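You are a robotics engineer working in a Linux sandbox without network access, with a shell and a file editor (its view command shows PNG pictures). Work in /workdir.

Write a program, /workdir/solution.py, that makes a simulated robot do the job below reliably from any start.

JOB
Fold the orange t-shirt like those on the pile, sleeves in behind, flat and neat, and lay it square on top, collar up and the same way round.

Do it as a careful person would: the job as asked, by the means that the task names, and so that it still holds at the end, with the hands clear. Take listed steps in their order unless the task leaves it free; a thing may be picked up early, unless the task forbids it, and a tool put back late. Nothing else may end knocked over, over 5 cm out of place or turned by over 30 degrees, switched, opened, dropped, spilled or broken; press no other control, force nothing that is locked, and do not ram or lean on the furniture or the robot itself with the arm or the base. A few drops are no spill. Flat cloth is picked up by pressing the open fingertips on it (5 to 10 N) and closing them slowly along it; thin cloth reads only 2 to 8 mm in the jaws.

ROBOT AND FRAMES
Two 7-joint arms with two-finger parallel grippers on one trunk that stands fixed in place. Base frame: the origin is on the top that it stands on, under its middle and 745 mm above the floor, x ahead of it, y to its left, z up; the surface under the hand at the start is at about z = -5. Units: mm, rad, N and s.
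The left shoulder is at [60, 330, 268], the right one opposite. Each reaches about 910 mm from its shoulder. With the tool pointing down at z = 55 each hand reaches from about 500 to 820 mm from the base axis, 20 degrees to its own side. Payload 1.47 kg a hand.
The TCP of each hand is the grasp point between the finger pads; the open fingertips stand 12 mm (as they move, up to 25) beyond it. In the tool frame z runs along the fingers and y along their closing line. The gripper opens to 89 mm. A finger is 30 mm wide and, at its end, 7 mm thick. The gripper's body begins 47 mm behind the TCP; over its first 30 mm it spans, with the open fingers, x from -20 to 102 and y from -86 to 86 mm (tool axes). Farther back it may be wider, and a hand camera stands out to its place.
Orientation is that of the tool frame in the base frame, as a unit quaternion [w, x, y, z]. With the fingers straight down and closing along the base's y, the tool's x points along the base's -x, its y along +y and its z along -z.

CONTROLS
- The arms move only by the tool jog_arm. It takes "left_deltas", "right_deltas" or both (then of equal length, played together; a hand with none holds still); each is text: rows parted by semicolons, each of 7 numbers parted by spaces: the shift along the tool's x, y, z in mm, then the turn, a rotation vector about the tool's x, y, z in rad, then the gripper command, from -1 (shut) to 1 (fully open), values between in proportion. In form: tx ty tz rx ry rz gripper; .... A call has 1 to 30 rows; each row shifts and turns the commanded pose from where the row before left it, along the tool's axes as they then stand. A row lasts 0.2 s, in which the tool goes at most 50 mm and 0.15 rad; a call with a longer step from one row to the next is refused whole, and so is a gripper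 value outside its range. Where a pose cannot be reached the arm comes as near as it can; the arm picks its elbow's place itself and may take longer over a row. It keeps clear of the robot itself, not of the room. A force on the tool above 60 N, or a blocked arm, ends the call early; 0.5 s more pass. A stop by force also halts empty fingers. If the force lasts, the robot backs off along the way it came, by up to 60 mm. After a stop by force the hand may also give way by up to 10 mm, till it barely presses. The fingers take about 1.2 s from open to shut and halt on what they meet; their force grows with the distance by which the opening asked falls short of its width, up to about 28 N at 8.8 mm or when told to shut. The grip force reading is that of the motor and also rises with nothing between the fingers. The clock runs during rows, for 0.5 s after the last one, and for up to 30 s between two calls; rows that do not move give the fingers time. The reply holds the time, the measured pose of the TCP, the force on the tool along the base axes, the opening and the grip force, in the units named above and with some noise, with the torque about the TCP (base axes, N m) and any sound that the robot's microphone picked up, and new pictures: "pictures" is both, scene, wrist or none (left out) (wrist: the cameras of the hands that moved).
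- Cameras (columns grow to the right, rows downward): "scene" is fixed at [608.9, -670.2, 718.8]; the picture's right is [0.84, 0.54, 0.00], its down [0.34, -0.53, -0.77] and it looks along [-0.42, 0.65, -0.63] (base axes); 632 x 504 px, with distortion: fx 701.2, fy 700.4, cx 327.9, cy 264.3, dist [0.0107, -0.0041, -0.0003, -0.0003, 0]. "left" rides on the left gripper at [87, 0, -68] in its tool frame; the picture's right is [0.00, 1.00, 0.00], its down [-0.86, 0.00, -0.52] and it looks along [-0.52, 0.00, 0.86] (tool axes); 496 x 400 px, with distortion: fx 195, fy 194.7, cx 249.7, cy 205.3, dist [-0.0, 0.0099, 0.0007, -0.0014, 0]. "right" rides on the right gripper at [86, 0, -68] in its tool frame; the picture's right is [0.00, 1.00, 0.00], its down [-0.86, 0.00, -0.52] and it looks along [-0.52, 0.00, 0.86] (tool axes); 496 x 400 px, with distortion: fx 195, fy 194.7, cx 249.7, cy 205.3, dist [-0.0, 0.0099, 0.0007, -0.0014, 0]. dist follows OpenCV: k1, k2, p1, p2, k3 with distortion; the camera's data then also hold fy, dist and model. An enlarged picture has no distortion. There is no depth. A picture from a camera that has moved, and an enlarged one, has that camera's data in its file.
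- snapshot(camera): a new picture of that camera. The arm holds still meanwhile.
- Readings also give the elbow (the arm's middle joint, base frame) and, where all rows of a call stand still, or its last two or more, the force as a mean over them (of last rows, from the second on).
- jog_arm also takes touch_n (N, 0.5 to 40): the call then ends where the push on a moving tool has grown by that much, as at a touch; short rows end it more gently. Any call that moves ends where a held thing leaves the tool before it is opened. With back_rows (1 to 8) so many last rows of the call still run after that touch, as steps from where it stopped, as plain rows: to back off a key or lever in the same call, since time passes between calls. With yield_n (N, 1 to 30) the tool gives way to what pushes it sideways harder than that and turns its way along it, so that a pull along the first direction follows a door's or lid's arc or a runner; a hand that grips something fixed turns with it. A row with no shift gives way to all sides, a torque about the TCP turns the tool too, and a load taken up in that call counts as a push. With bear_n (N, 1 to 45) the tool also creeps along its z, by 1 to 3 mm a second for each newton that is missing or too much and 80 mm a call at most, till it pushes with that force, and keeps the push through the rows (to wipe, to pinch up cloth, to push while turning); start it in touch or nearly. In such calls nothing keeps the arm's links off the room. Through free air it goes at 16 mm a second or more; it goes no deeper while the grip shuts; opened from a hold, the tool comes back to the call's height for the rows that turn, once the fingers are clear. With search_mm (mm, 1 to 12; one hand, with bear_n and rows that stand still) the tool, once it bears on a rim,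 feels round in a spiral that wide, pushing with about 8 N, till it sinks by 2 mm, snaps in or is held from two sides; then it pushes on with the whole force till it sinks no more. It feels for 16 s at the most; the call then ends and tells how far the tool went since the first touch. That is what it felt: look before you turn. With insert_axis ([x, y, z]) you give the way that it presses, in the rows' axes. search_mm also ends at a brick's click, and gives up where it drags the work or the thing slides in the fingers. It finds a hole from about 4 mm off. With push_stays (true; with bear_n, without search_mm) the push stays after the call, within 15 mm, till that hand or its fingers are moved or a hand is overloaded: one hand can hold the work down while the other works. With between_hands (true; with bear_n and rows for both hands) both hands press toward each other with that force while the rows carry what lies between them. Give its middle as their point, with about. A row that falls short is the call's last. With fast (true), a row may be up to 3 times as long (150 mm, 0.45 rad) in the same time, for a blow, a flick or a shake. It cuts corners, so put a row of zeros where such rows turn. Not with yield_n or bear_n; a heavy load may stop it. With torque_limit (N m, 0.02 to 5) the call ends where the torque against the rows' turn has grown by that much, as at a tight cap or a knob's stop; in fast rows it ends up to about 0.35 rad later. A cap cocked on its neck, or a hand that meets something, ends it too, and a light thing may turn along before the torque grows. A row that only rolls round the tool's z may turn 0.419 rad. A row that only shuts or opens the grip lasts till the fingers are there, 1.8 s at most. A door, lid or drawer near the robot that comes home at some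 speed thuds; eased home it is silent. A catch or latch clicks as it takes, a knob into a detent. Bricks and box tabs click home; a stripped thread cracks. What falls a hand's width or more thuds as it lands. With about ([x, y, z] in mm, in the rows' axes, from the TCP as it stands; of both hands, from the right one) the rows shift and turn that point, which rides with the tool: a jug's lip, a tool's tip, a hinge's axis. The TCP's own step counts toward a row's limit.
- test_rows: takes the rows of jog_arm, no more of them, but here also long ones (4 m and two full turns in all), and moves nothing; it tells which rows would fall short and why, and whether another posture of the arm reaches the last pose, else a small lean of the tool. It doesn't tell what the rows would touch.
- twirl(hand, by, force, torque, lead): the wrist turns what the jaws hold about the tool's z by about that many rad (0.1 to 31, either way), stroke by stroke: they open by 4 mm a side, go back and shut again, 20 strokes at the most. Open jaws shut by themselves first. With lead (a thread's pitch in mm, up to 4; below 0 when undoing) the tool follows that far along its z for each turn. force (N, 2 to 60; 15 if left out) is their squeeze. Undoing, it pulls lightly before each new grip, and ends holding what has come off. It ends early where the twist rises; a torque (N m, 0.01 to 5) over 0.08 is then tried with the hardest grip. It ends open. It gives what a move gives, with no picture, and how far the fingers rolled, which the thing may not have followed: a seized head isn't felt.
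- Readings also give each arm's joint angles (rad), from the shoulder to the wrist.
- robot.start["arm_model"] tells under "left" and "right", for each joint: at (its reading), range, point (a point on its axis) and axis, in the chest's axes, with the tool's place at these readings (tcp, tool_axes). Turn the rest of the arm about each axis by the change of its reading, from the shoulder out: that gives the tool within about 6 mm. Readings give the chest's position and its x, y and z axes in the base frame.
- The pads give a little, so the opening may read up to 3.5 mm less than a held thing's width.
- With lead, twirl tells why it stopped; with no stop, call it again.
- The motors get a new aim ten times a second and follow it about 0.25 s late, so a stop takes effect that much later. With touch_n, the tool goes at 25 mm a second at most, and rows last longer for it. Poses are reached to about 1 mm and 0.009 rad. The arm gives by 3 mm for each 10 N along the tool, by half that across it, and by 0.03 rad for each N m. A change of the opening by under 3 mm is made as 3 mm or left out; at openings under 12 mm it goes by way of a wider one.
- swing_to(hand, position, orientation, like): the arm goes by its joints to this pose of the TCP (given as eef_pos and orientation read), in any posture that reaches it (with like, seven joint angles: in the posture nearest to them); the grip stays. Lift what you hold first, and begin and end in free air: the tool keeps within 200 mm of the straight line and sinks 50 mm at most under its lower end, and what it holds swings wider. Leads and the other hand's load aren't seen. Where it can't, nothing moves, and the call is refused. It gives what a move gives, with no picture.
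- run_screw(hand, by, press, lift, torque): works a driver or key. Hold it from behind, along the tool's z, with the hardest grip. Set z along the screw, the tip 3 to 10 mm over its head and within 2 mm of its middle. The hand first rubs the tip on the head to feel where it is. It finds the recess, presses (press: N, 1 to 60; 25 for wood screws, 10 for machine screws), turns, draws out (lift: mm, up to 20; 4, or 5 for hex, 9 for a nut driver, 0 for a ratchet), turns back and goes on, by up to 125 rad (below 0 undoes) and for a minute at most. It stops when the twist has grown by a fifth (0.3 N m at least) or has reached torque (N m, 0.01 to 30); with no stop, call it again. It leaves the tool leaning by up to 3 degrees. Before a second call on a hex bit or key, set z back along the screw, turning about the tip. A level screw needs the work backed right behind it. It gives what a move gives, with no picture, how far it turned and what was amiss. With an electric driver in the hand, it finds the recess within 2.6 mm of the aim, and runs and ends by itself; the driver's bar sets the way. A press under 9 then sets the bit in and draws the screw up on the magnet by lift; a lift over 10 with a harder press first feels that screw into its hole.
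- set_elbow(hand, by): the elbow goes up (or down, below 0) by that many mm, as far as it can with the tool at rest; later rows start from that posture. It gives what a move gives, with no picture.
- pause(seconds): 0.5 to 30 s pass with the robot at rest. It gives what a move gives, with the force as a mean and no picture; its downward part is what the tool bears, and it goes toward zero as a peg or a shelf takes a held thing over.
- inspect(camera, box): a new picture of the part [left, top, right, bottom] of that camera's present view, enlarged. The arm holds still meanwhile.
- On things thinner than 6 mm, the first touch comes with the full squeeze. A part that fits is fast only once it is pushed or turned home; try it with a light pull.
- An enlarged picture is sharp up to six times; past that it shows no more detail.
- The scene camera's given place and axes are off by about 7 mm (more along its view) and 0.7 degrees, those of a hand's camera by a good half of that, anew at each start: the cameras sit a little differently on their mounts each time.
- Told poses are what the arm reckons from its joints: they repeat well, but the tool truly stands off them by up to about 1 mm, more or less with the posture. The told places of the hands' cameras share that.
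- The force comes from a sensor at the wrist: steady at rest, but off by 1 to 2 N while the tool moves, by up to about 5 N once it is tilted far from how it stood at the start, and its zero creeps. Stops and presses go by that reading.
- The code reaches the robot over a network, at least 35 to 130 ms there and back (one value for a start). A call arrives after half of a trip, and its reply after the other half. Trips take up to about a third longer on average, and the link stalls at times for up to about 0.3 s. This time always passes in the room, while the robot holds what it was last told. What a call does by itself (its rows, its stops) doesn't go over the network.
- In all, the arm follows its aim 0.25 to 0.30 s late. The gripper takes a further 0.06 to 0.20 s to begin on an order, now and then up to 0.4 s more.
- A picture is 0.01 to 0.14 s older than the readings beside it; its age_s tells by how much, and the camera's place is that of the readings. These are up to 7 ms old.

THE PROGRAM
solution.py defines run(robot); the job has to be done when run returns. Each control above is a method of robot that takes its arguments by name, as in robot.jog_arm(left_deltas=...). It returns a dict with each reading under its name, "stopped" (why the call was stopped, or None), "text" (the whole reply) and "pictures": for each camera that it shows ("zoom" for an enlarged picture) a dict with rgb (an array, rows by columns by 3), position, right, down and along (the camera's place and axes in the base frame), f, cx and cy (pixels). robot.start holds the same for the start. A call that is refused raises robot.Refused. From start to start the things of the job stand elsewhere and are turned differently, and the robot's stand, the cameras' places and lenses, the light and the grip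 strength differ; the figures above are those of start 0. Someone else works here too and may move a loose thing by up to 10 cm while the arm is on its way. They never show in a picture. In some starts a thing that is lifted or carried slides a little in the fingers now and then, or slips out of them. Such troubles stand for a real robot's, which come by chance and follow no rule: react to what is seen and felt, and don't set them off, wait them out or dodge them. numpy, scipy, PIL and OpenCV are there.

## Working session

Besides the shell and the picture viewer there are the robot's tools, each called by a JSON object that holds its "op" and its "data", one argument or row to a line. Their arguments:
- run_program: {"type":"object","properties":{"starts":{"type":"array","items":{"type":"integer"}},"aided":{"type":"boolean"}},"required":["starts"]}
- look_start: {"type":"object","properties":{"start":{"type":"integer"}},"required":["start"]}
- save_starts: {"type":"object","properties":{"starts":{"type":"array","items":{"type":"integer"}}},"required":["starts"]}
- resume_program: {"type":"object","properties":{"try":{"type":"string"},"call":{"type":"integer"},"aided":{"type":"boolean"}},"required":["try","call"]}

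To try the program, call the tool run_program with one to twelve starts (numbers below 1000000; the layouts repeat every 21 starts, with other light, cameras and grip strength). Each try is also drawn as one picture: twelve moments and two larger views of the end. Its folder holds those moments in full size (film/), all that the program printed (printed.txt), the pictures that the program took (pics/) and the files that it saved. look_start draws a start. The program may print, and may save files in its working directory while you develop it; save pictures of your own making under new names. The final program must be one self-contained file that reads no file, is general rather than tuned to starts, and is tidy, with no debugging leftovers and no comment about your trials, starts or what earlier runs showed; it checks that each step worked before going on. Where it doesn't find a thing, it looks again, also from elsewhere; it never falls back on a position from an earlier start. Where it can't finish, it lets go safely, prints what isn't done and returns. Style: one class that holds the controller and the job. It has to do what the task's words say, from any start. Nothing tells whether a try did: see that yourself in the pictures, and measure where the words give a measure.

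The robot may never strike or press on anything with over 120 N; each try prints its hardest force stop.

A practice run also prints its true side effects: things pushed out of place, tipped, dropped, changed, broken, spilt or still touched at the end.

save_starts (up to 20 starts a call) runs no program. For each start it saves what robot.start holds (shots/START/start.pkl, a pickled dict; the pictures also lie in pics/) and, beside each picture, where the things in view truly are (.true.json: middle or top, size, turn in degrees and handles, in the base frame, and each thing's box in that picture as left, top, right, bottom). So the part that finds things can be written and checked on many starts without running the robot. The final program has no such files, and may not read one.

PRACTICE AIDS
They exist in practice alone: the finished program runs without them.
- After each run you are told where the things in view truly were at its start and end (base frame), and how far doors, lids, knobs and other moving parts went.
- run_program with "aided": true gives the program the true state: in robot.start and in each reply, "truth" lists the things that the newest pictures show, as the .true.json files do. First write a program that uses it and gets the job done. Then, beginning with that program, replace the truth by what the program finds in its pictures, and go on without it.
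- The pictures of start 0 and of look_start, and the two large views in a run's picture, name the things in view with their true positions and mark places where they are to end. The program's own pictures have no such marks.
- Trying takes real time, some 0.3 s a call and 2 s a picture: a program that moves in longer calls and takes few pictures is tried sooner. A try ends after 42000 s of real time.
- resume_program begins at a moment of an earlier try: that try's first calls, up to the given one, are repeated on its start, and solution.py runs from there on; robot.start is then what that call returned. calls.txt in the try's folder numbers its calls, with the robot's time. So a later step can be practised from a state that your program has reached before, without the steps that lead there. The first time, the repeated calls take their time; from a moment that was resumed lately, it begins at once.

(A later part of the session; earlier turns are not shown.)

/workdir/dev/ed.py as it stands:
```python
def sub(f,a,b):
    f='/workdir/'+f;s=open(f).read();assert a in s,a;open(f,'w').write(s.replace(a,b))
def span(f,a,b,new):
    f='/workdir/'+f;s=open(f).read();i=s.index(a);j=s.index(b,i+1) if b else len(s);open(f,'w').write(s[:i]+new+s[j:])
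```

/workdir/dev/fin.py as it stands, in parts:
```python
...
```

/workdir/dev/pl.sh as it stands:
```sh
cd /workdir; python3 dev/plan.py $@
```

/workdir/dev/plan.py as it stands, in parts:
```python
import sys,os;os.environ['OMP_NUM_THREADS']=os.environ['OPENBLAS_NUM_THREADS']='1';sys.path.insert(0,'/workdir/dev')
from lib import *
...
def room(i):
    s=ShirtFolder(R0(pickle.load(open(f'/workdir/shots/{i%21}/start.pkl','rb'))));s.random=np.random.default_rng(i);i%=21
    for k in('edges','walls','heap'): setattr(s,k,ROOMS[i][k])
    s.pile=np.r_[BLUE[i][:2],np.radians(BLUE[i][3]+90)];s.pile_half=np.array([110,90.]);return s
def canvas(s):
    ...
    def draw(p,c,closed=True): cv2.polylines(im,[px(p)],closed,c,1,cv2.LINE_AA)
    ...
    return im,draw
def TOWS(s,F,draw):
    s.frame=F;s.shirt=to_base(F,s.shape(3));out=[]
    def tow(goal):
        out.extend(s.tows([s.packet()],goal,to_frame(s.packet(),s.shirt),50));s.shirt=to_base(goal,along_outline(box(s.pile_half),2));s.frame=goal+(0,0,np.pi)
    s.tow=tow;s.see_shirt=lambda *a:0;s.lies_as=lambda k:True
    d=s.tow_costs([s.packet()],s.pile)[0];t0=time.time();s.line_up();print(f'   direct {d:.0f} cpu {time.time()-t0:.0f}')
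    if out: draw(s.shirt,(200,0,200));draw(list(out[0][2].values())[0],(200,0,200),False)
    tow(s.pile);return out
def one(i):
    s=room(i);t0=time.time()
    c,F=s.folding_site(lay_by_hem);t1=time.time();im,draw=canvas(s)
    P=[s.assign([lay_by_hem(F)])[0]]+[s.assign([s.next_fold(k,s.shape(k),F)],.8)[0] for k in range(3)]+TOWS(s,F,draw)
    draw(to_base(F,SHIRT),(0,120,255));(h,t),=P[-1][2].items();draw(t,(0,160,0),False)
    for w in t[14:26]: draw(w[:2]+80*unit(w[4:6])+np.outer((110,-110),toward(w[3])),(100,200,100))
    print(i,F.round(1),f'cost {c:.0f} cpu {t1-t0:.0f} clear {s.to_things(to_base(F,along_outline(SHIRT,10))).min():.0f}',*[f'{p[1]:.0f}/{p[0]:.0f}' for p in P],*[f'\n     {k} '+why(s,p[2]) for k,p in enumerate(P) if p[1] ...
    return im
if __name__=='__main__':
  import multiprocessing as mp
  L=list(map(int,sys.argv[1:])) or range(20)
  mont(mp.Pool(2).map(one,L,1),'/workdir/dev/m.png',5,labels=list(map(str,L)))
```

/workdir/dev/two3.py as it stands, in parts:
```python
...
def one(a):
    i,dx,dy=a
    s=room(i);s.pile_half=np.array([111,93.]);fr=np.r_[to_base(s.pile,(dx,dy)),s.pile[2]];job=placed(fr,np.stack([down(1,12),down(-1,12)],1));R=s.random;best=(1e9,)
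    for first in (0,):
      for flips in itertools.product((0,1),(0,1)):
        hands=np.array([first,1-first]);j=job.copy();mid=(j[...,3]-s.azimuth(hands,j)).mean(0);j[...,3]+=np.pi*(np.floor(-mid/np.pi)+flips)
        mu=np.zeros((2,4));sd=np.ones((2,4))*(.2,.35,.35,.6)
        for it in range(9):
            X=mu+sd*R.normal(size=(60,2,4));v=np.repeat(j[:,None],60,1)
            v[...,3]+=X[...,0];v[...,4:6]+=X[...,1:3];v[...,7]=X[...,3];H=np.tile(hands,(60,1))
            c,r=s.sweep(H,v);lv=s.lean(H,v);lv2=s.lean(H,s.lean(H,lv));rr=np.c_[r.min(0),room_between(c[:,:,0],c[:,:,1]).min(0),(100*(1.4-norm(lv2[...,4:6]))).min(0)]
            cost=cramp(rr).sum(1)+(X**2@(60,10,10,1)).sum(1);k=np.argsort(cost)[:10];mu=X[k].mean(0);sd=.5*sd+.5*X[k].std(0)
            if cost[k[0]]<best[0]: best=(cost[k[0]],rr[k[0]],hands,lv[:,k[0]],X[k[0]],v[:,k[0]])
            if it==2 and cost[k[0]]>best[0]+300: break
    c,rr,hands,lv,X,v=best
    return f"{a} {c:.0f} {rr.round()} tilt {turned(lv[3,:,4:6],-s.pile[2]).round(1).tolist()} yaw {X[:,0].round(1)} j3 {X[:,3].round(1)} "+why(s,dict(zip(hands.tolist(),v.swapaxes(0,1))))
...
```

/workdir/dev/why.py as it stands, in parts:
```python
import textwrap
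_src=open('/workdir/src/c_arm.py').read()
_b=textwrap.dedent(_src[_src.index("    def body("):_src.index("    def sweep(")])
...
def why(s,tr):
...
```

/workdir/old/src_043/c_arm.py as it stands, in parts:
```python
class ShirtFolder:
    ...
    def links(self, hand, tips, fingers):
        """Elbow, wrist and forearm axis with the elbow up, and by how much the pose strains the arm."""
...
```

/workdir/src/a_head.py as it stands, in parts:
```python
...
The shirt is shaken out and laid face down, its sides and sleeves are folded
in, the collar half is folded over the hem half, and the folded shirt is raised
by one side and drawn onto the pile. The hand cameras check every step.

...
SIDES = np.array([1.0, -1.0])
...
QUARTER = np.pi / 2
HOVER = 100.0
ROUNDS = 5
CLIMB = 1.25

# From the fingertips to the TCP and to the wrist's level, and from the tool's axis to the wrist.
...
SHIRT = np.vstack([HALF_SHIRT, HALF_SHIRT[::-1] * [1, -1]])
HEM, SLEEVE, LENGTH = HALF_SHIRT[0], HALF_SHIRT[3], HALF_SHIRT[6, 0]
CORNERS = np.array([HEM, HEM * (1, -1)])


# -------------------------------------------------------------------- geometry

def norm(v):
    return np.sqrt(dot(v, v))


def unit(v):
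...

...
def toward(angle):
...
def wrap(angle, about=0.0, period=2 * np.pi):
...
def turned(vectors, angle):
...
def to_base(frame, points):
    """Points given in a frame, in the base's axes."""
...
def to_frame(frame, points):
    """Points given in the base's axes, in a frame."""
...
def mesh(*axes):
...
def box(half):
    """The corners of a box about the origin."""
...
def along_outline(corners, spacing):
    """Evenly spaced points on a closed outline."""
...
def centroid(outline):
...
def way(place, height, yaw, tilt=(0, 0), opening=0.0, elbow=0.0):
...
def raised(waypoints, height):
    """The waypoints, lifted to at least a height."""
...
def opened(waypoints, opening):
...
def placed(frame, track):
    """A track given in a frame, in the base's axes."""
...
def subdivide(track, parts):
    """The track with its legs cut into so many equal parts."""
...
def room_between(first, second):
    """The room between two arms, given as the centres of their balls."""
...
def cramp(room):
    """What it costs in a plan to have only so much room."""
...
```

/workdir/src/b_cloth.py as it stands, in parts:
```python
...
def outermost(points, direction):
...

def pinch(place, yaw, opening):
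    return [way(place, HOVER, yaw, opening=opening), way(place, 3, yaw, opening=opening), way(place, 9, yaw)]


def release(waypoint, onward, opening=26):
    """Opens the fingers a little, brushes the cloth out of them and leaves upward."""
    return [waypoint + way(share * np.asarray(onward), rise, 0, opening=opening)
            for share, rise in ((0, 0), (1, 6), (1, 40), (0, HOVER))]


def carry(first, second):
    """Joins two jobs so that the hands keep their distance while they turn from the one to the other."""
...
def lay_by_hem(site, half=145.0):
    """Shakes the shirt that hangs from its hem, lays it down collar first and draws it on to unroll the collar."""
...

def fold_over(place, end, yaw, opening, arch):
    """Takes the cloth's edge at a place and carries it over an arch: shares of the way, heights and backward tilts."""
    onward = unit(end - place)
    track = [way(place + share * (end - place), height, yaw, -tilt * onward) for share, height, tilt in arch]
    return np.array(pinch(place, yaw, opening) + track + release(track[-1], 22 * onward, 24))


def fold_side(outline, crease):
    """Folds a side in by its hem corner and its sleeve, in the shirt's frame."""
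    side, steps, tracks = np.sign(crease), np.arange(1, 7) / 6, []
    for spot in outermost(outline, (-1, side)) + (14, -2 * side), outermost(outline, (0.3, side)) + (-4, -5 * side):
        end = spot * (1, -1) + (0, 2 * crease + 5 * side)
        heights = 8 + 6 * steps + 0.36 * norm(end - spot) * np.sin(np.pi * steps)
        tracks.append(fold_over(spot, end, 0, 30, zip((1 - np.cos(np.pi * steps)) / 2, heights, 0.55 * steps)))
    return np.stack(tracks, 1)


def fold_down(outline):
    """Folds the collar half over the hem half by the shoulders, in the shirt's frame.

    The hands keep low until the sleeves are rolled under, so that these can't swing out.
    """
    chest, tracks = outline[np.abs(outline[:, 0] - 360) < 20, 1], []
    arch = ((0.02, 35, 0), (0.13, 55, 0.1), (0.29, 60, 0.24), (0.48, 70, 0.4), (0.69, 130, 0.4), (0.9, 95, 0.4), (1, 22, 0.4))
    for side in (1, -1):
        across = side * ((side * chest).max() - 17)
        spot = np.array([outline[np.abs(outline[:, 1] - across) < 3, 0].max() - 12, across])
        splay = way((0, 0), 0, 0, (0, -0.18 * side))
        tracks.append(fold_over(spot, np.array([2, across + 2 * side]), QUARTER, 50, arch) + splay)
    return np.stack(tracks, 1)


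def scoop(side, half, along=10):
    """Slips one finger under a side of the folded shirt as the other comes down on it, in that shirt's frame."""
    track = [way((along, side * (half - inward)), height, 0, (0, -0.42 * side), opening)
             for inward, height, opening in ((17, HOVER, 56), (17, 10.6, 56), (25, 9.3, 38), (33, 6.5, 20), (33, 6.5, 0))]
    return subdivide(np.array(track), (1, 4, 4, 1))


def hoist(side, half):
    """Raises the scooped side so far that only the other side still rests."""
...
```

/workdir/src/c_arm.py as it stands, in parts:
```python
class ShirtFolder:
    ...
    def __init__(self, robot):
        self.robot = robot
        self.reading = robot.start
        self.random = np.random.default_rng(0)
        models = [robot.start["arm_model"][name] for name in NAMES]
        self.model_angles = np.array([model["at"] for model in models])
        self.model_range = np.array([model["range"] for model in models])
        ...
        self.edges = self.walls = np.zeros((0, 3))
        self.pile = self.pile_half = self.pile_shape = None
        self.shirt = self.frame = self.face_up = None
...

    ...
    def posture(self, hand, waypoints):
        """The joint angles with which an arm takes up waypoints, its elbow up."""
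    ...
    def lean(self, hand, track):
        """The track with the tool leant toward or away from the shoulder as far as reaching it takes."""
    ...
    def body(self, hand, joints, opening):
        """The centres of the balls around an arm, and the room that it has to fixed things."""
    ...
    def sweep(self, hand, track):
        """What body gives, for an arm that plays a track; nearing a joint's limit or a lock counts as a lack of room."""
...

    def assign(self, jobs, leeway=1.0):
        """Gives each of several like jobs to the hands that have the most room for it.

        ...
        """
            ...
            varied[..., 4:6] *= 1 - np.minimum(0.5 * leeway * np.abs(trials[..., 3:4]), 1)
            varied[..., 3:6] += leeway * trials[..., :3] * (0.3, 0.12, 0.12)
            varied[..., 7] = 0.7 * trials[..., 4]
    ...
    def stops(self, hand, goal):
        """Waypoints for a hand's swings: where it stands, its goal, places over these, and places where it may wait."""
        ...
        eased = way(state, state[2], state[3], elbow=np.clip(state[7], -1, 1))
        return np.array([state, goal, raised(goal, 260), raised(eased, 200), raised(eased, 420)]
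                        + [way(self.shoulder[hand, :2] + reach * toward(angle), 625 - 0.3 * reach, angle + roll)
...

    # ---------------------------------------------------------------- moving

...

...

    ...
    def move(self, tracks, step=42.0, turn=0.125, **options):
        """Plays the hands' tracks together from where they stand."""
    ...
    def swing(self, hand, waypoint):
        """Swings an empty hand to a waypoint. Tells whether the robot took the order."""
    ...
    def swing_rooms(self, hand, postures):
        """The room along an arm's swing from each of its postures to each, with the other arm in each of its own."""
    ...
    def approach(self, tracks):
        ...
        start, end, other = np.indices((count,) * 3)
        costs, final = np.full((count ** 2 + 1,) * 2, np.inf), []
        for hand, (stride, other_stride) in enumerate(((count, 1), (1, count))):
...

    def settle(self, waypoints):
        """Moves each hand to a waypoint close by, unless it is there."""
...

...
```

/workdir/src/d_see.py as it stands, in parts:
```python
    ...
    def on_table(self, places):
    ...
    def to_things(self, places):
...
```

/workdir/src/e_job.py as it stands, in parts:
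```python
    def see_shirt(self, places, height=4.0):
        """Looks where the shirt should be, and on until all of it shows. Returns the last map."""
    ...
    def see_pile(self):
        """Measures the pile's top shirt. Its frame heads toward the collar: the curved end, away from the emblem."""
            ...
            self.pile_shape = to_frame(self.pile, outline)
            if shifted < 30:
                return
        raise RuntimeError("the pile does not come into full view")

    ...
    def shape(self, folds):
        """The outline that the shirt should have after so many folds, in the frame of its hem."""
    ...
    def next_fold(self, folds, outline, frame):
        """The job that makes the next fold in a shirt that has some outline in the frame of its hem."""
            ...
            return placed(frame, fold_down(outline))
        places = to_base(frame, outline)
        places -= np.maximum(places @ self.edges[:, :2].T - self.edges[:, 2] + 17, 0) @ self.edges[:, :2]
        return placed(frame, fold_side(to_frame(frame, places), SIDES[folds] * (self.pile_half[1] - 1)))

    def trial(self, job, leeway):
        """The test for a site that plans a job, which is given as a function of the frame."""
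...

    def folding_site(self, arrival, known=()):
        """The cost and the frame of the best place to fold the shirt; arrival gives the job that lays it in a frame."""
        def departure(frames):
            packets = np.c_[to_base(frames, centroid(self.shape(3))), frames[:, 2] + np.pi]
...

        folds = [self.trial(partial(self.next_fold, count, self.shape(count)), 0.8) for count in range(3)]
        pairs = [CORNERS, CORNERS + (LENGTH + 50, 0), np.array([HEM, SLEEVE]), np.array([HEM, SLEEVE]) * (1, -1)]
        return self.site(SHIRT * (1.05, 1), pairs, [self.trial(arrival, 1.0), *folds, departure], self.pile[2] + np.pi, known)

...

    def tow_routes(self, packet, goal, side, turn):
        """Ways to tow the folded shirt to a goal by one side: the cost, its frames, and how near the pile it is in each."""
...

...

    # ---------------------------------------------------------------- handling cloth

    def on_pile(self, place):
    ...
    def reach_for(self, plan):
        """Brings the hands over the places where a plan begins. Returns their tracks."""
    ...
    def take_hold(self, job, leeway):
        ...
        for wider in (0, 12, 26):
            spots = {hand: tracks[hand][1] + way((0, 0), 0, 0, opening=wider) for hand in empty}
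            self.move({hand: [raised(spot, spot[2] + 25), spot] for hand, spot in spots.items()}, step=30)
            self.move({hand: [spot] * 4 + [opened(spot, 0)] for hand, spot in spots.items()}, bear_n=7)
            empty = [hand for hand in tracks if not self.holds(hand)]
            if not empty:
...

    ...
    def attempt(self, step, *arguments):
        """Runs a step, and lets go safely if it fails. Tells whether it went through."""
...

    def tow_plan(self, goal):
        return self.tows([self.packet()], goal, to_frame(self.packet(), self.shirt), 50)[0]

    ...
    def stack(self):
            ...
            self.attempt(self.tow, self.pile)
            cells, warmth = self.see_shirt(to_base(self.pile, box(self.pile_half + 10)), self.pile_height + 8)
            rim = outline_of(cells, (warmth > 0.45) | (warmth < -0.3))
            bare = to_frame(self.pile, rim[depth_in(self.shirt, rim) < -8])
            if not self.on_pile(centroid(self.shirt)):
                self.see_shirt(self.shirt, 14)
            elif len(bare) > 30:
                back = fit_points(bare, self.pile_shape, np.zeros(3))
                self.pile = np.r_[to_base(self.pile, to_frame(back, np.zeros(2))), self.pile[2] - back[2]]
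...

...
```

```bash
cd /workdir && cat > /tmp/e1.py <<'E'
import sys;sys.path.insert(0,'/workdir/dev')
from ed import *
B,C,E,A='src/b_cloth.py','src/c_arm.py','src/e_job.py','src/a_head.py'
sub(A,'CLIMB = 1.25\n','')
sub(A,'''and the folded shirt is raised
by one side and drawn onto the pile.''','''and both hands lift the folded
shirt onto the pile.''')
span(B,'def pinch(','def release(','''def pinch(place, yaw, opening, shift=0):
    """Shuts the fingers on the cloth at a place; the hand moves there by some shift as they shut."""
    return [*(way(place - shift, height, yaw, opening=opening) for height in (HOVER, 3)), way(place, 9, yaw)]


''')
span(B,'def fold_over(','','''def fold_over(place, end, yaw, opening, arch):
    """Takes the cloth's edge and carries it over an arch: shares of the way, heights and backward tilts.

    The inner finger stays at the place while the outer one shuts, so that the shirt is not dragged along.
    """
    onward = unit(end - place)
    track = [way(place + share * (end - place), height, yaw, -tilt * onward) for share, height, tilt in arch]
    return np.array(pinch(place, yaw, opening, opening / 2 * onward) + track + release(track[-1], 22 * onward, 24))


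def fold_side(outline, crease, overhang):
    """Folds a side in by its hem corner and its sleeve, in the shirt's frame; the sleeve may overhang the table."""
    side, steps, tracks = np.sign(crease), np.arange(1, 7) / 6, []
    for direction, inset, trailing in (-1, (14, -17 * side), 0), (0.3, (-4, -20 * side), overhang):
        spot = outermost(outline, (direction, side)) + inset
        end = np.array([spot[0], side * min(2 * abs(crease) - abs(spot[1]) + 5, abs(crease) - trailing)])
        heights = 8 + 6 * steps + 0.36 * norm(end - spot) * np.sin(np.pi * steps)
        tracks.append(fold_over(spot, end, 0, 30, zip((1 - np.cos(np.pi * steps)) / 2, heights, 0.55 * steps)))
    return np.stack(tracks, 1)


def fold_down(outline):
    """Folds the collar half over the hem half by the shoulders, in the shirt's frame.

    The hands keep low until the sleeves are rolled under, so that these can't swing out.
    """
    hem, chest = (outline[np.abs(outline[:, 0] - along) < 15, 1] for along in (35, 385))
    sway, tracks = (hem.min() + hem.max() - chest.min() - chest.max()) / 2, []
    arch = ((0.02, 35, 0), (0.13, 55, 0.1), (0.29, 60, 0.24), (0.48, 70, 0.4), (0.69, 120, 0.4), (0.9, 88, 0.4), (1, 22, 0.4))
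    for side in (1, -1):
        across = side * ((side * chest).max() - 17)
        spot = np.array([outline[np.abs(outline[:, 1] - across) < 3, 0].max() - P["bite"], across])
        splay = way((0, 0), 0, 0, (0, -0.18 * side))
        tracks.append(fold_over(spot, np.array([P["end"], across + sway + P["wide"] * side]), QUARTER, P["bite"] + 13, arch) + splay)
    return np.stack(tracks, 1)


def edge_of(outline, angle, beside=0.0):
    """The frame, heading outward, of the point where a line from beside the origin leaves an outline."""
    points = turned(outline, -angle)
    return np.r_[turned((points[np.abs(points[:, 1] - beside) < 15, 0].max(), beside), angle), angle]


def at_edge(edge, floor, steps):
    """A track at an edge of the folded shirt, from steps: how far inward, how high over a floor and how wide open."""
    return placed(edge, [way((-inward, 0), floor + height, QUARTER, (-0.42, 0), opening) for inward, height, opening in steps])


def drag(edge, packet, goal, floor):
    """Draws the folded shirt by an edge from its frame to another."""
    return np.vstack([placed(packet, at_edge(edge, floor, SCOOP)),
                      placed(goal, at_edge(edge, floor, LAY + LEAVE))])[:, None]


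def set_down(edges, floor, short):
    """Both hands lower the folded shirt, fold first, and pull it taut, in the frame in which it is to lie.

    If they set it down short of that, to one side, the hand on the other side draws it the rest of the way.
    """
    tracks, aside = [], way((0, short), 0, 0)
    for edge in edges:
        down = at_edge(edge, floor, ((44, 90, 0), (44, 56, 0)) + LAY)
        down[:, 0] -= (30, 30, 10, 0)
        leave = at_edge(edge, floor, LEAVE + LEAVE[-1:] * 6) + aside
        if edge[1] * short < 0:
            leave = at_edge(edge, floor, LAY[-1:] * 3 + ((34, 42, 0), (41, 42, 0)) + LAY[-1:] + LEAVE)
            leave[:4] += aside
        tracks.append(np.vstack([down + aside, leave]))
    return np.stack(tracks, 1)


def lift_across(edges, packet, goal, floors, short):
    """Both hands take the folded shirt by its sides and carry it, sagging to a stiff trough, to another frame."""
    up = np.stack([at_edge(edge, floors[0], SCOOP + ((44, floors[1] - floors[0] + 96, 0),)) for edge in edges], 1)
    return carry(placed(packet, up), placed(np.r_[goal[:2], wrap(goal[2], packet[2])], set_down(edges, floors[1], short)))
''')
sub(A,'''CORNERS = np.array([HEM, HEM * (1, -1)])
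''','''CORNERS = np.array([HEM, HEM * (1, -1)])

# A hand's steps at an edge of the folded shirt: how far inward, how high and how wide open.
# To scoop the edge up, one finger slips under it as the other comes down on it.
SCOOP = ((21, HOVER, 64), (21, 10.7, 64), (29, 9.7, 42), (38, 6.5, 20), (38, 6.5, 0), (38, 35, 0))
LAY = ((38, 29, 0), (29, 13, 0))
LEAVE = ((29, 15, 30), (-9, 15, 30), (-9, 75, 30))
P = dict(bite=37, end=-5, wide=4)
''')
# arms
sub(C,'def assign(self, jobs, leeway=1.0):','def assign(self, jobs, leeway=1.0, twist=0.3):')
sub(C,'(0.3, 0.12, 0.12)','(twist, 0.12, 0.12)')
span(C,"        return np.array([state, goal, raised(goal, 260)","    # ---------------------------------------------------------------- moving",'''        spare = np.array([way(self.shoulder[hand, :2] + reach * toward(angle), 625 - 0.3 * reach, angle + roll)
                          for reach, angles in ((215, np.linspace(-1.2, 1.6, 6)), (400, np.linspace(2, -1, 6)))
                          for angle in SIDES[hand] * angles])
        blocked = self.body(hand, self.posture(hand, spare), 0)[1] < 5
        return np.array([state, goal, raised(goal, 260), raised(eased, 200), raised(eased, 420),
                         *spare[np.argsort(blocked, kind="stable")[:9]]])

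''')
span(C,"        costs, final = np.full((count ** 2 + 1,) * 2, np.inf), []","    def settle(",'''        costs, final, links = np.full((count ** 2 + 1,) * 2, np.inf), [], []
        for hand, (stride, other_stride) in enumerate(((count, 1), (1, count))):
            room, turn = self.swing_rooms(hand, postures), np.abs(postures[hand][:, None] - postures[hand]).max(-1)
            free = room.min(0) > min(room[0, 0, 0, 0] - 5, -10)
            links.append(np.array([start, end]) * stride + other * other_stride)
            costs[tuple(links[hand])] = np.where(free, 3 + turn[..., None] + cramp(room - 10).mean(0) + cramp(room).max(0), np.inf)
            if hand in tracks:
                final.append(np.where(turn[1] < 0.03, 1, np.inf))
            else:
                waiting, _ = self.body(hand, postures[hand], self.state[hand][6])
                between = room_between(self.sweep(1 - hand, tracks[1 - hand])[0][:, None], waiting).min(0)
                final.append(np.where((stops[hand][:, 2] > 400) & (between > 0), 5 * cramp(between / 3), np.inf))
        costs[:-1, -1] = np.add.outer(*final).ravel()
        here = refusals = 0
        while (onward := dijkstra(costs.T, indices=count ** 2, return_predecessors=True)[1][here]) != count ** 2:
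            if onward < 0 or refusals > 20:
                raise RuntimeError("there is no free way for the arms")
            hand = int(onward // count == here // count)
            first, second = divmod(here, count)[hand], divmod(onward, count)[hand]
            if self.swing(hand, stops[hand][second]):
                here = onward
            else:
                costs[tuple(links[hand][:, first, second])] += 15
                costs[here, onward], refusals = np.inf, refusals + 1
        self.settle([opened(state, goal[6]) for state, goal in zip(self.state, goals)])

''')
# planning
span(E,"        places = to_base(frame, outline)\n        places -=","    def trial(",'''        places, overhang = to_base(frame, outline), -self.on_table(to_base(frame, SLEEVE * (1, SIDES[folds])))
        places -= np.maximum(places @ self.edges[:, :2].T - self.edges[:, 2] + 14, 0) @ self.edges[:, :2]
        return placed(frame, fold_side(to_frame(frame, places), SIDES[folds] * (self.pile_half[1] - 1), overhang))

''')
span(E,"        def departure(frames):","        folds = [self.trial",'''        def overhang(frames):
            return 2 * cramp(self.on_table(to_base(frames[:, None], [SLEEVE, SLEEVE * (1, -1)])) + 65).sum(1)

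        def departure(frames):
            packets = np.c_[to_base(frames, centroid(self.shape(3))), frames[:, 2] + np.pi]
            return np.minimum([plan[0] for plan in self.carries(packets, along_outline(box(self.pile_half), 10))], 120)

''')
sub(E,"[self.trial(arrival, 1.0), *folds, departure]","[overhang, self.trial(arrival, 1.0), *folds, departure]")
span(E,"    def tow_routes(","    # ---------------------------------------------------------------- handling cloth",'''    def floor(self, frame):
        """The height on which the folded shirt lies in a frame."""
        return (self.pile_height + 2) * self.on_pile(frame[:2])

    def find_landing(self):
        """How far from the pile's middle, toward its collar and to its side, both hands can set a shirt down."""
        edges = sides_of(along_outline(box(self.pile_half), 10))
        offsets = mesh((0, 14), np.arange(-80, 81, 20)).reshape(-1, 2)
        jobs = [placed(self.pile, set_down(edges, self.floor(self.pile), short) + way((ahead, 0), 0, 0)) for ahead, short in offsets]
        costs = np.min([[plan[0] for plan in self.assign(jobs, 3, 0.05)] for _ in range(3)], axis=0)
        return offsets[np.argmin(costs + np.abs(offsets) @ (3, 0.6) + 40 * (offsets[:, 1] != 0))]

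    def carries(self, packets, outline):
        """For each of some frames, the plan to carry a folded shirt of some outline from there onto the pile."""
        ahead, short = self.landing
        goal = np.r_[to_base(self.pile, (ahead, 0)), self.pile[2]]
        jobs = [lift_across(sides_of(outline), packet, goal, (self.floor(packet), self.floor(goal)), short) for packet in packets]
        return self.assign(jobs, np.clip(np.arange(len(jobs[0])) * 0.6 - 2.4, 0.3, 3), 0.05)

    def best_drag(self, packet, outline):
        """The plan and the goal of a drag: to the pile's middle if on it, else to where both hands get at the shirt."""
        angles = np.array([np.pi, QUARTER, -QUARTER])
        if self.on_pile(packet[:2]):
            edge = edge_of(outline, angles[np.argmax(toward(angles) @ to_frame(packet, self.pile[:2]))])
            goal = np.r_[self.pile[:2], wrap(self.pile[2], packet[2])]
            return self.assign([drag(edge, packet, goal, self.floor(goal))], 0.3)[0], goal
        jobs, goals, costs = [], [], []
        for angle, length, turn in itertools.product(angles, (60, 120, 180, 240), (0, -0.3, 0.3)):
            edge = edge_of(outline, angle)
            shift = length * toward(angle + turn / 2) + turned(edge[:2], turn) - edge[:2]
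            goals.append(np.r_[to_base(packet, shift), packet[2] + turn])
            jobs.append(drag(edge, packet, goals[-1], 0))
            swept = to_base(np.linspace(packet, goals[-1], 4)[1:, None], outline[::10])
            room = min(self.to_things(swept).min() + 15, self.on_table(swept).min() + 25)
            costs.append(3 * cramp(room) + 0.05 * length + 25 * (angle != np.pi) + 6000 * abs(turn) / length)
        plans = self.assign(jobs, 0.3)
        best = np.argmin([cost + plan[0] + onward[0] for cost, plan, onward in zip(costs, plans, self.carries(goals, outline))])
        return plans[best], goals[best]

''')
sub(B,'def at_edge(','''def sides_of(outline):
    """The edges by which both hands hold the folded shirt in balance."""
    return [edge_of(outline, side * QUARTER, -12 * side) for side in (1, -1)]


def at_edge(''')
span(E,"            spots = {hand: tracks[hand][1] +","            empty = [hand for","""            spots = {hand: tracks[hand][1] + way((0, 0), 0, 0, opening=wider) for hand in empty}
            self.move({hand: [raised(spot, spot[2] + 25), spot] for hand, spot in spots.items()}, step=30)
            self.move({hand: shutting(spot, tracks[hand][2, :2]) for hand, spot in spots.items()}, bear_n=7)
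""")
sub(B,'def release(','''def shutting(waypoint, place):
    """Rests at a waypoint, then shuts the fingers slowly on the way to a place; they follow sooner than the arm."""
    track = np.repeat([waypoint], 10, axis=0)
    track[4:, :2] += np.outer((0.2, 0.4, 0.6, 0.8, 1, 1), place - waypoint[:2])
    track[4:, 6] *= np.linspace(1, 0, 6)
    return opened(track, track[:, 6:7] * (track[:, 6:7] > 14))


def release(''')
span(E,"    def tow_plan(","            cells, warmth = self.see_shirt(to_base(self.pile",'''    def shift(self, plan):
        """Scoops the folded shirt up and moves it as planned. A hand that leans far keeps its lower finger clear."""
        tracks = self.reach_for(plan)
        for hand, track in tracks.items():
            track[:, 2] += (track[:, 6] / 2 + 6) * np.maximum(np.sin(norm(self.lean(hand, track)[:, 4:6])) - 0.41, 0)
        self.move({hand: [*subdivide(track[1:4], 4), track[4]] for hand, track in tracks.items()})
        if not all(map(self.holds, tracks)):
            raise RuntimeError("the fingers did not catch the folded shirt")
        self.move({hand: track[5:] for hand, track in tracks.items()}, step=32)

    def stack(self):
        """Lays the folded shirt on the pile, and shifts it there till it lies square."""
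        self.see_pile()
        for _ in range(5):
            packet, outline = self.packet(), to_frame(self.packet(), self.shirt)
            plan, goal = min((self.carries([packet], outline)[0] for _ in range(3)), key=lambda plan: plan[0]), self.pile
            if plan[1] < 0:
                plan, goal = self.best_drag(packet, outline)
            if self.attempt(self.shift, plan):
                self.frame[2] = goal[2] + np.pi
''')
sub(E,"cells, warmth = self.see_shirt(to_base(self.pile, box(self.pile_half + 10)), self.pile_height + 8)","cells, warmth = self.see_shirt(to_base(goal, box(self.pile_half + 10)), self.floor(goal) + 10)")
span(E,"            if not self.on_pile(centroid(self.shirt)):","                back = fit","""            if self.floor(centroid(self.shirt)) != self.floor(goal):
                self.see_shirt(self.shirt, self.floor(centroid(self.shirt)) + 10)
            elif self.floor(goal) and len(bare) > 30:
""")
sub(E,"""            if shifted < 30:
                return""","""            if shifted < 30:
                self.landing = self.find_landing()
                return""")
sub(C,"self.pile = self.pile_half = self.pile_shape = None","self.pile = self.pile_half = self.pile_shape = self.landing = None")
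span('dev/plan.py','def TOWS(','if __name__','''def one(i):
    s=room(i);t0=time.time();s.landing=s.find_landing();t2=time.time()
    c,F=s.folding_site(lay_by_hem);t1=time.time();im,draw=canvas(s)
    s.frame=F;s.shirt=to_base(F,s.shape(3));pk=s.packet();o=to_frame(pk,s.shirt)
    best=lambda pk:min((s.carries([pk],o)[0] for _ in range(3)),key=lambda p:p[0])
    P=[s.assign([lay_by_hem(F)])[0]]+[s.assign([s.next_fold(k,s.shape(k),F)],.8)[0] for k in range(3)]+[best(pk)]
    if P[-1][1]<0: p,g=s.best_drag(pk,o);P+=[p,best(g)];draw(to_base(g,o),(200,0,200))
    draw(to_base(F,SHIRT),(0,120,255))
    for h,t in P[-1][2].items(): draw(t,((0,160,0),(0,0,200))[h],False)
    print(i,F.round(1),s.landing,f'cost {c:.0f} cpu {t2-t0:.0f} {t1-t2:.0f} clear {s.to_things(to_base(F,along_outline(SHIRT,10))).min():.0f} over {-s.on_table(to_base(F,SHIRT)).min():.0f}',*[f'{p[1]:.0f}/{p[0]:.0f}' for p in P],*[f'\\n     {k} '+why(s,p[2]) for k,p in enumerate(P) if p[1]<3],flush=True)
    return im
''')
sub('dev/plan.py','np.array([110,90.])','np.array([111,93.])')
E
python3 /tmp/e1.py && (timeout 570 python3 dev/plan.py 2>&1 | cut -c1-200)
```

```text
0 [ 497.  -228.2    2.2] [0 0] cost 148 cpu 1 20 clear 73 over -89 17/4 28/0 25/5 17/9 22/10
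1 [ 367.3 -383.3    1.7] [0 0] cost 231 cpu 1 17 clear 33 over 38 18/11 18/10 12/16 13/12 -24/299 35/0 19/8 
     4 R:mast19@29/38=-7 R:lock0@19/38=-6 R:lim3@2/38=-3 R:other12@29/38=2
3 [336.1 162.8   4.5] [0 0] cost 267 cpu 1 15 clear 4 over 35 0/51 8/24 10/45 -1/38 25/3 
     0 L:lean0@0/23=0 cloth=0 R:lean0@0/23=17 arms22-12@20/23=18 
     3 R:lim3@2/21=-1 R:pile0@16/21=-1 R:lean0@1/21=5 arms12-13@2/21=17
2 [ 402.7 -383.8    1.8] [0 0] cost 194 cpu 1 18 clear 54 over -92 16/11 21/2 18/6 11/20 -10/116 35/0 -10/93 
     4 L:lean0@11/33=-14 L:lim3@19/33=-6 L:table6@23/33=8 arms0-3@0/33=20 
     6 L:lean0@11/38=-14 L:lim7@27/38=-2 R:lim3@8/38=17
4 [519.9 168.9   4. ] [0 0] cost 55 cpu 0 18 clear 73 over -75 21/2 25/9 27/0 17/7 7/17
5 [417.2 235.7   4.1] [0 0] cost 380 cpu 0 14 clear -1 over 50 10/23 9/16 10/42 -1/61 18/4 
     3 L:pile1@16/21=-1 R:pile1@16/21=4 R:bracket8@2/21=8 arms15-11@12/21=15
7 [416.5 142.5   4.3] [0 0] cost 105 cpu 0 16 clear 46 over 27 19/5 16/26 19/6 17/6 30/0
6 [ 605.6 -244.1    2.9] [ 0 40] cost 130 cpu 0 16 clear 31 over -82 15/11 16/11 20/6 10/19 18/2
8 [419.2 136.7   4.3] [0 0] cost 127 cpu 0 15 clear 39 over 19 19/4 21/31 15/10 19/9 29/0
9 [ 507.2 -153.4    2.3] [0 0] cost 69 cpu 0 18 clear 56 over -83 24/2 18/6 26/9 18/5 4/21
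10 [ 478.9 -254.9    2.1] [0 0] cost 179 cpu 1 16 clear 24 over 18 13/14 23/4 19/5 21/10 17/29
11 [440.9 302.9   4.3] [0 0] cost 78 cpu 0 18 clear 58 over 14 16/9 18/11 16/18 17/11 23/1
12 [ 339.1 -434.1    1.6] [0 0] cost 392 cpu 1 15 clear 20 over 51 6/60 14/16 15/7 6/33 -41/626 35/0 18/13 
     4 R:mast16@28/37=-16 R:lim3@2/37=-2 R:lean0@1/37=-2 L:lock0@23/37=-0
13 [369.3 238.1   4.7] [0 0] cost 102 cpu 0 16 clear 75 over 48 5/21 15/13 21/5 15/8 28/0
14 [429.9 207.9   4.1] [0 0] cost 269 cpu 0 13 clear 4 over 52 1/44 18/11 10/25 6/29 23/3 
     0 R:pile1@19/23=1 arms16-11@22/23=5 L:lean0@0/23=12
15 [ 139.8 -207.9    0.9] [0 0] cost 505 cpu 0 14 clear -5 over -122 7/54 15/15 18/22 3/45 -40/338 19/2 10/15 
     4 arms4-5@16/33=-40 R:foot3@2/33=11 R:bracket3@1/33=12 R:lim0@3/33=16
17 [367.  249.4   4.7] [0 0] cost 107 cpu 0 18 clear 51 over -91 7/22 19/5 17/8 23/2 17/7
16 [465.2 222.9   4.1] [ 0 80] cost 190 cpu 1 21 clear 42 over -74 19/2 15/11 13/10 15/8 -49/775 35/0 -28/256 
     4 arms9-9@23/45=-49 R:own1@26/45=-27 L:other12@43/45=-18 L:lean0@11/45=-14 
     6 L:other1@22/40=-28 L:lim7@5/40=-4 R:own1@20/40=4 R:wall11@39/40=7
18 [188.4 203.1   6. ] [14 40] cost 252 cpu 1 17 clear 6 over -105 8/17 21/10 9/16 1/30 9/66 
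     3 L:lim3@11/21=1 L:lean0@11/21=8 arms23-6@20/21=14 L:own3@18/21=19
19 [ 349.4 -403.9    1.7] [0 0] cost 301 cpu 0 15 clear -2 over 36 -6/64 16/9 21/1 5/22 -4/72 15/4 23/9 
     0 L:lean0@5/23=-8 L:edge0@3/23=-6 R:lim3@14/23=13 
     4 L:other12@2/38=-4 L:wall19@31/38=-1 L:lim3@30/38=1 arms15-11@9/38=7
```

```bash
cd /workdir && cat > /tmp/e2.py <<'E'
import sys;sys.path.insert(0,'/workdir/dev')
from ed import *
B,C,E,A='src/b_cloth.py','src/c_arm.py','src/e_job.py','src/a_head.py'
sub(C,'''        for _ in range(5):
            angle, outward''','''        for _ in range(7):
            angle, outward''')
span(E,"        offsets = mesh((0, 14)","    def best_drag(",'''        offsets = mesh((0, 14), np.arange(-75, 76, 15)).reshape(-1, 2)
        faults, found = np.abs(offsets) @ (4, 0.6) + 50 * (offsets[:, 1] != 0), [(np.inf, 0, 0)]
        for fault, (ahead, short) in sorted(zip(faults, offsets.tolist())):
            job = placed(self.pile, set_down(edges, self.floor(self.pile), short) + way((ahead, 0), 0, 0))
            for _ in range(2 * (fault < min(found)[0])):
                found.append((fault + self.assign([job], 3, 0.05)[0][0], ahead, short))
        return min(found)[1:]

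    def carries(self, packets, outline, bias=0.0):
        """For each of some frames, the plan to carry a folded shirt of some outline from there onto the pile.

        The shirt goes round the arms' stands, and turns by the angle that is nearest to a bias.
        """
        (ahead, short), jobs = self.landing, []
        for packet in packets:
            goal = np.r_[to_base(self.pile, (ahead, 0)), wrap(self.pile[2], packet[2] + bias)]
            jobs.append(lift_across(sides_of(outline), packet, goal, (self.floor(packet), self.floor(goal)), short))
            aloft = jobs[-1][len(SCOOP) + 1:][:4]
            off = aloft[..., :2].mean(1, keepdims=True) - self.shoulder[:, :2]
            beyond = np.sqrt(np.maximum(330 ** 2 - off[..., 1] ** 2, 120 ** 2)) - off[..., 0]
            aloft[..., 0] += beyond.max(1, initial=0, keepdims=True)
        return self.assign(jobs, np.clip(np.arange(len(jobs[0])) * 0.6 - 2.4, 0.3, 3), 0.05)

    def best_carry(self, packet, outline):
        return min((self.carries([packet], outline, bias)[0] for bias in (1, -1) * 3), key=lambda plan: plan[0])

''')
sub(E,"min((self.carries([packet], outline)[0] for _ in range(3)), key=lambda plan: plan[0]), self.pile","self.best_carry(packet, outline), self.pile")
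sub('dev/plan.py',"min((s.carries([pk],o)[0] for _ in range(3)),key=lambda p:p[0])","s.best_carry(pk,o)")
E
python3 /tmp/e2.py && (timeout 570 python3 dev/plan.py 2 16 18 6 4 9 0 10 1 12 2>&1 | cut -c1-200)
```

```text
2 [ 431.2 -350.8    2. ] (14, 60) cost 174 cpu 11 19 clear 72 over -85 18/12 25/5 19/6 13/21 -39/329 35/0 9/27 
     4 L:lean0@19/35=-46 L:table2@26/35=-27 L:lim7@24/35=-21 L:pile0@33/35=-18
16 [436.9 173.8   4.4] (0, 0) cost 185 cpu 11 20 clear 64 over -81 18/6 17/15 18/6 18/6 -13/155 35/0 -13/175 
     4 L:lim7@2/44=-15 L:other12@31/44=-13 L:lock0@6/44=-3 arms12-23@30/44=0 
     6 L:lim7@4/45=-13 L:other12@32/45=-13 arms4-23@31/45=-2 L:pile1@35/45=8
18 [175.1 214.    6. ] (0, 0) cost 241 cpu 0 17 clear 16 over -120 8/18 21/7 16/6 6/27 11/44
6 [ 574.4 -241.     2.5] (0, 30) cost 141 cpu 3 16 clear 69 over -68 18/8 11/17 13/13 11/21 14/8
4 [526.8 147.    3.9] (0, 0) cost 50 cpu 0 20 clear 73 over -73 24/4 26/4 30/0 18/10 10/11
9 [521.8 129.1   3.9] (0, 0) cost 60 cpu 0 19 clear 63 over -76 21/2 26/7 20/2 13/13 8/13
0 [ 508.3 -154.9    2.3] (0, 0) cost 97 cpu 0 18 clear 58 over -78 26/2 19/3 22/6 16/9 2/26 
     4 R:lim7@2/35=0
10 [ 479.3 -339.2    2. ] (0, 0) cost 206 cpu 0 16 clear 106 over 29 15/13 25/2 19/6 8/19 -1/136 19/2 19/12 
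     4 R:lim6@4/38=2 arms4-6@25/38=5 R:wall20@0/38=17 L:lean0@0/38=18
1 [ 375.8 -372.5    1.8] (0, 0) cost 223 cpu 0 15 clear 21 over 7 14/11 21/5 14/7 10/21 -14/168 20/1 16/13 
     4 R:lim3@2/38=-2 R:lean0@1/38=11 arms3-4@25/38=13
12 [ 368.3 -431.     1.7] (0, 0) cost 375 cpu 0 13 clear 16 over 46 0/47 21/12 15/7 7/35 -40/453 35/0 20/13 
     0 R:edge0@3/23=0 L:lean0@5/23=7 L:other8@13/23=12 
     4 L:lock0@23/37=-5 R:lim3@2/37=-2 L:lean0@1/37=-1 R:lock0@21/37=-1
```

View /workdir/dev/m.png

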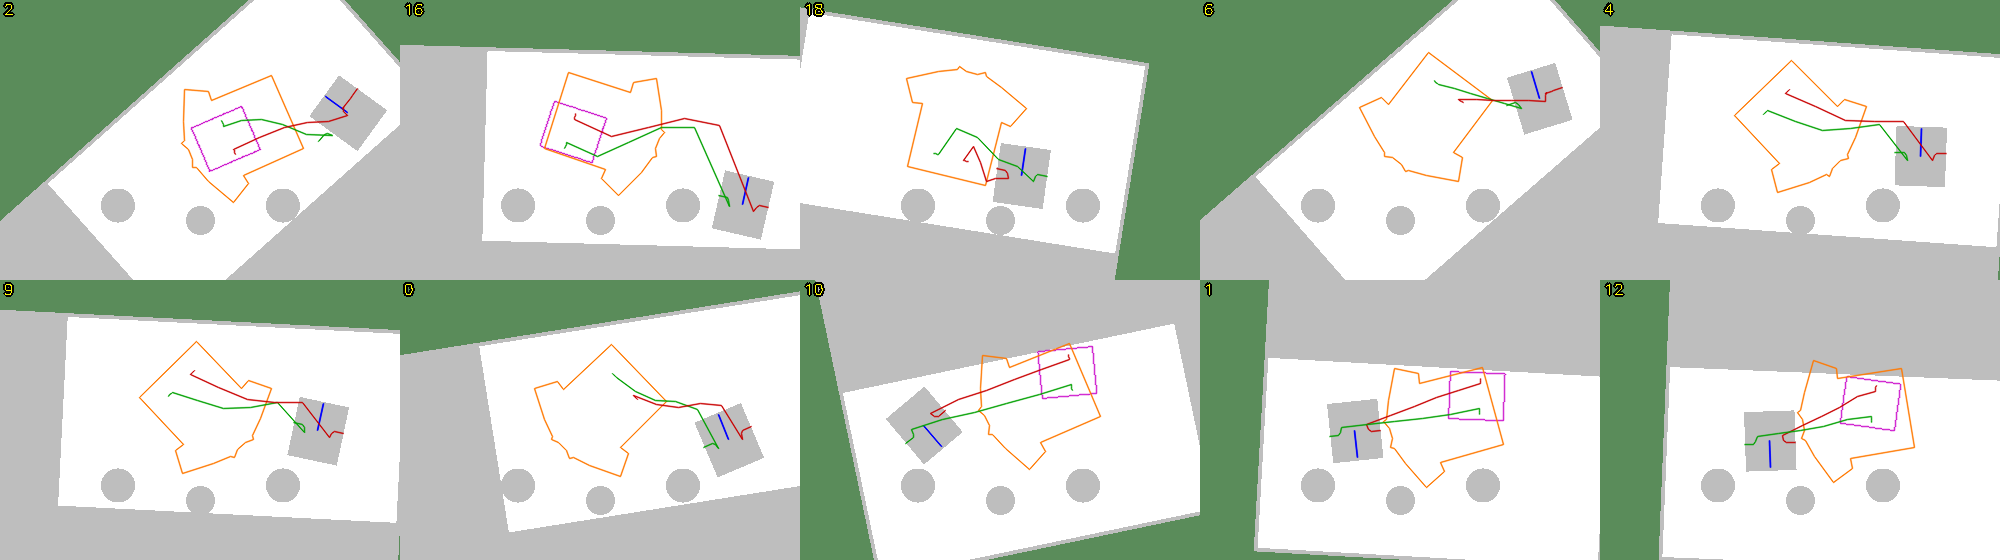

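```bash
cd /workdir && python3 dev/fin.py '065_start176/13' runs/065_start176/pics/*_scene.png runs/065_start176/pics/*_left.png runs/065_start176/pics/*_right.png runs/066_start176/pics/*_left.png runs/066_start176/pics/*_right.png runs/066_start176/pics/*_scene.png runs/065_start176/film/05*.png runs/066_start176/film/05*.png
```

```text
(no output)
```

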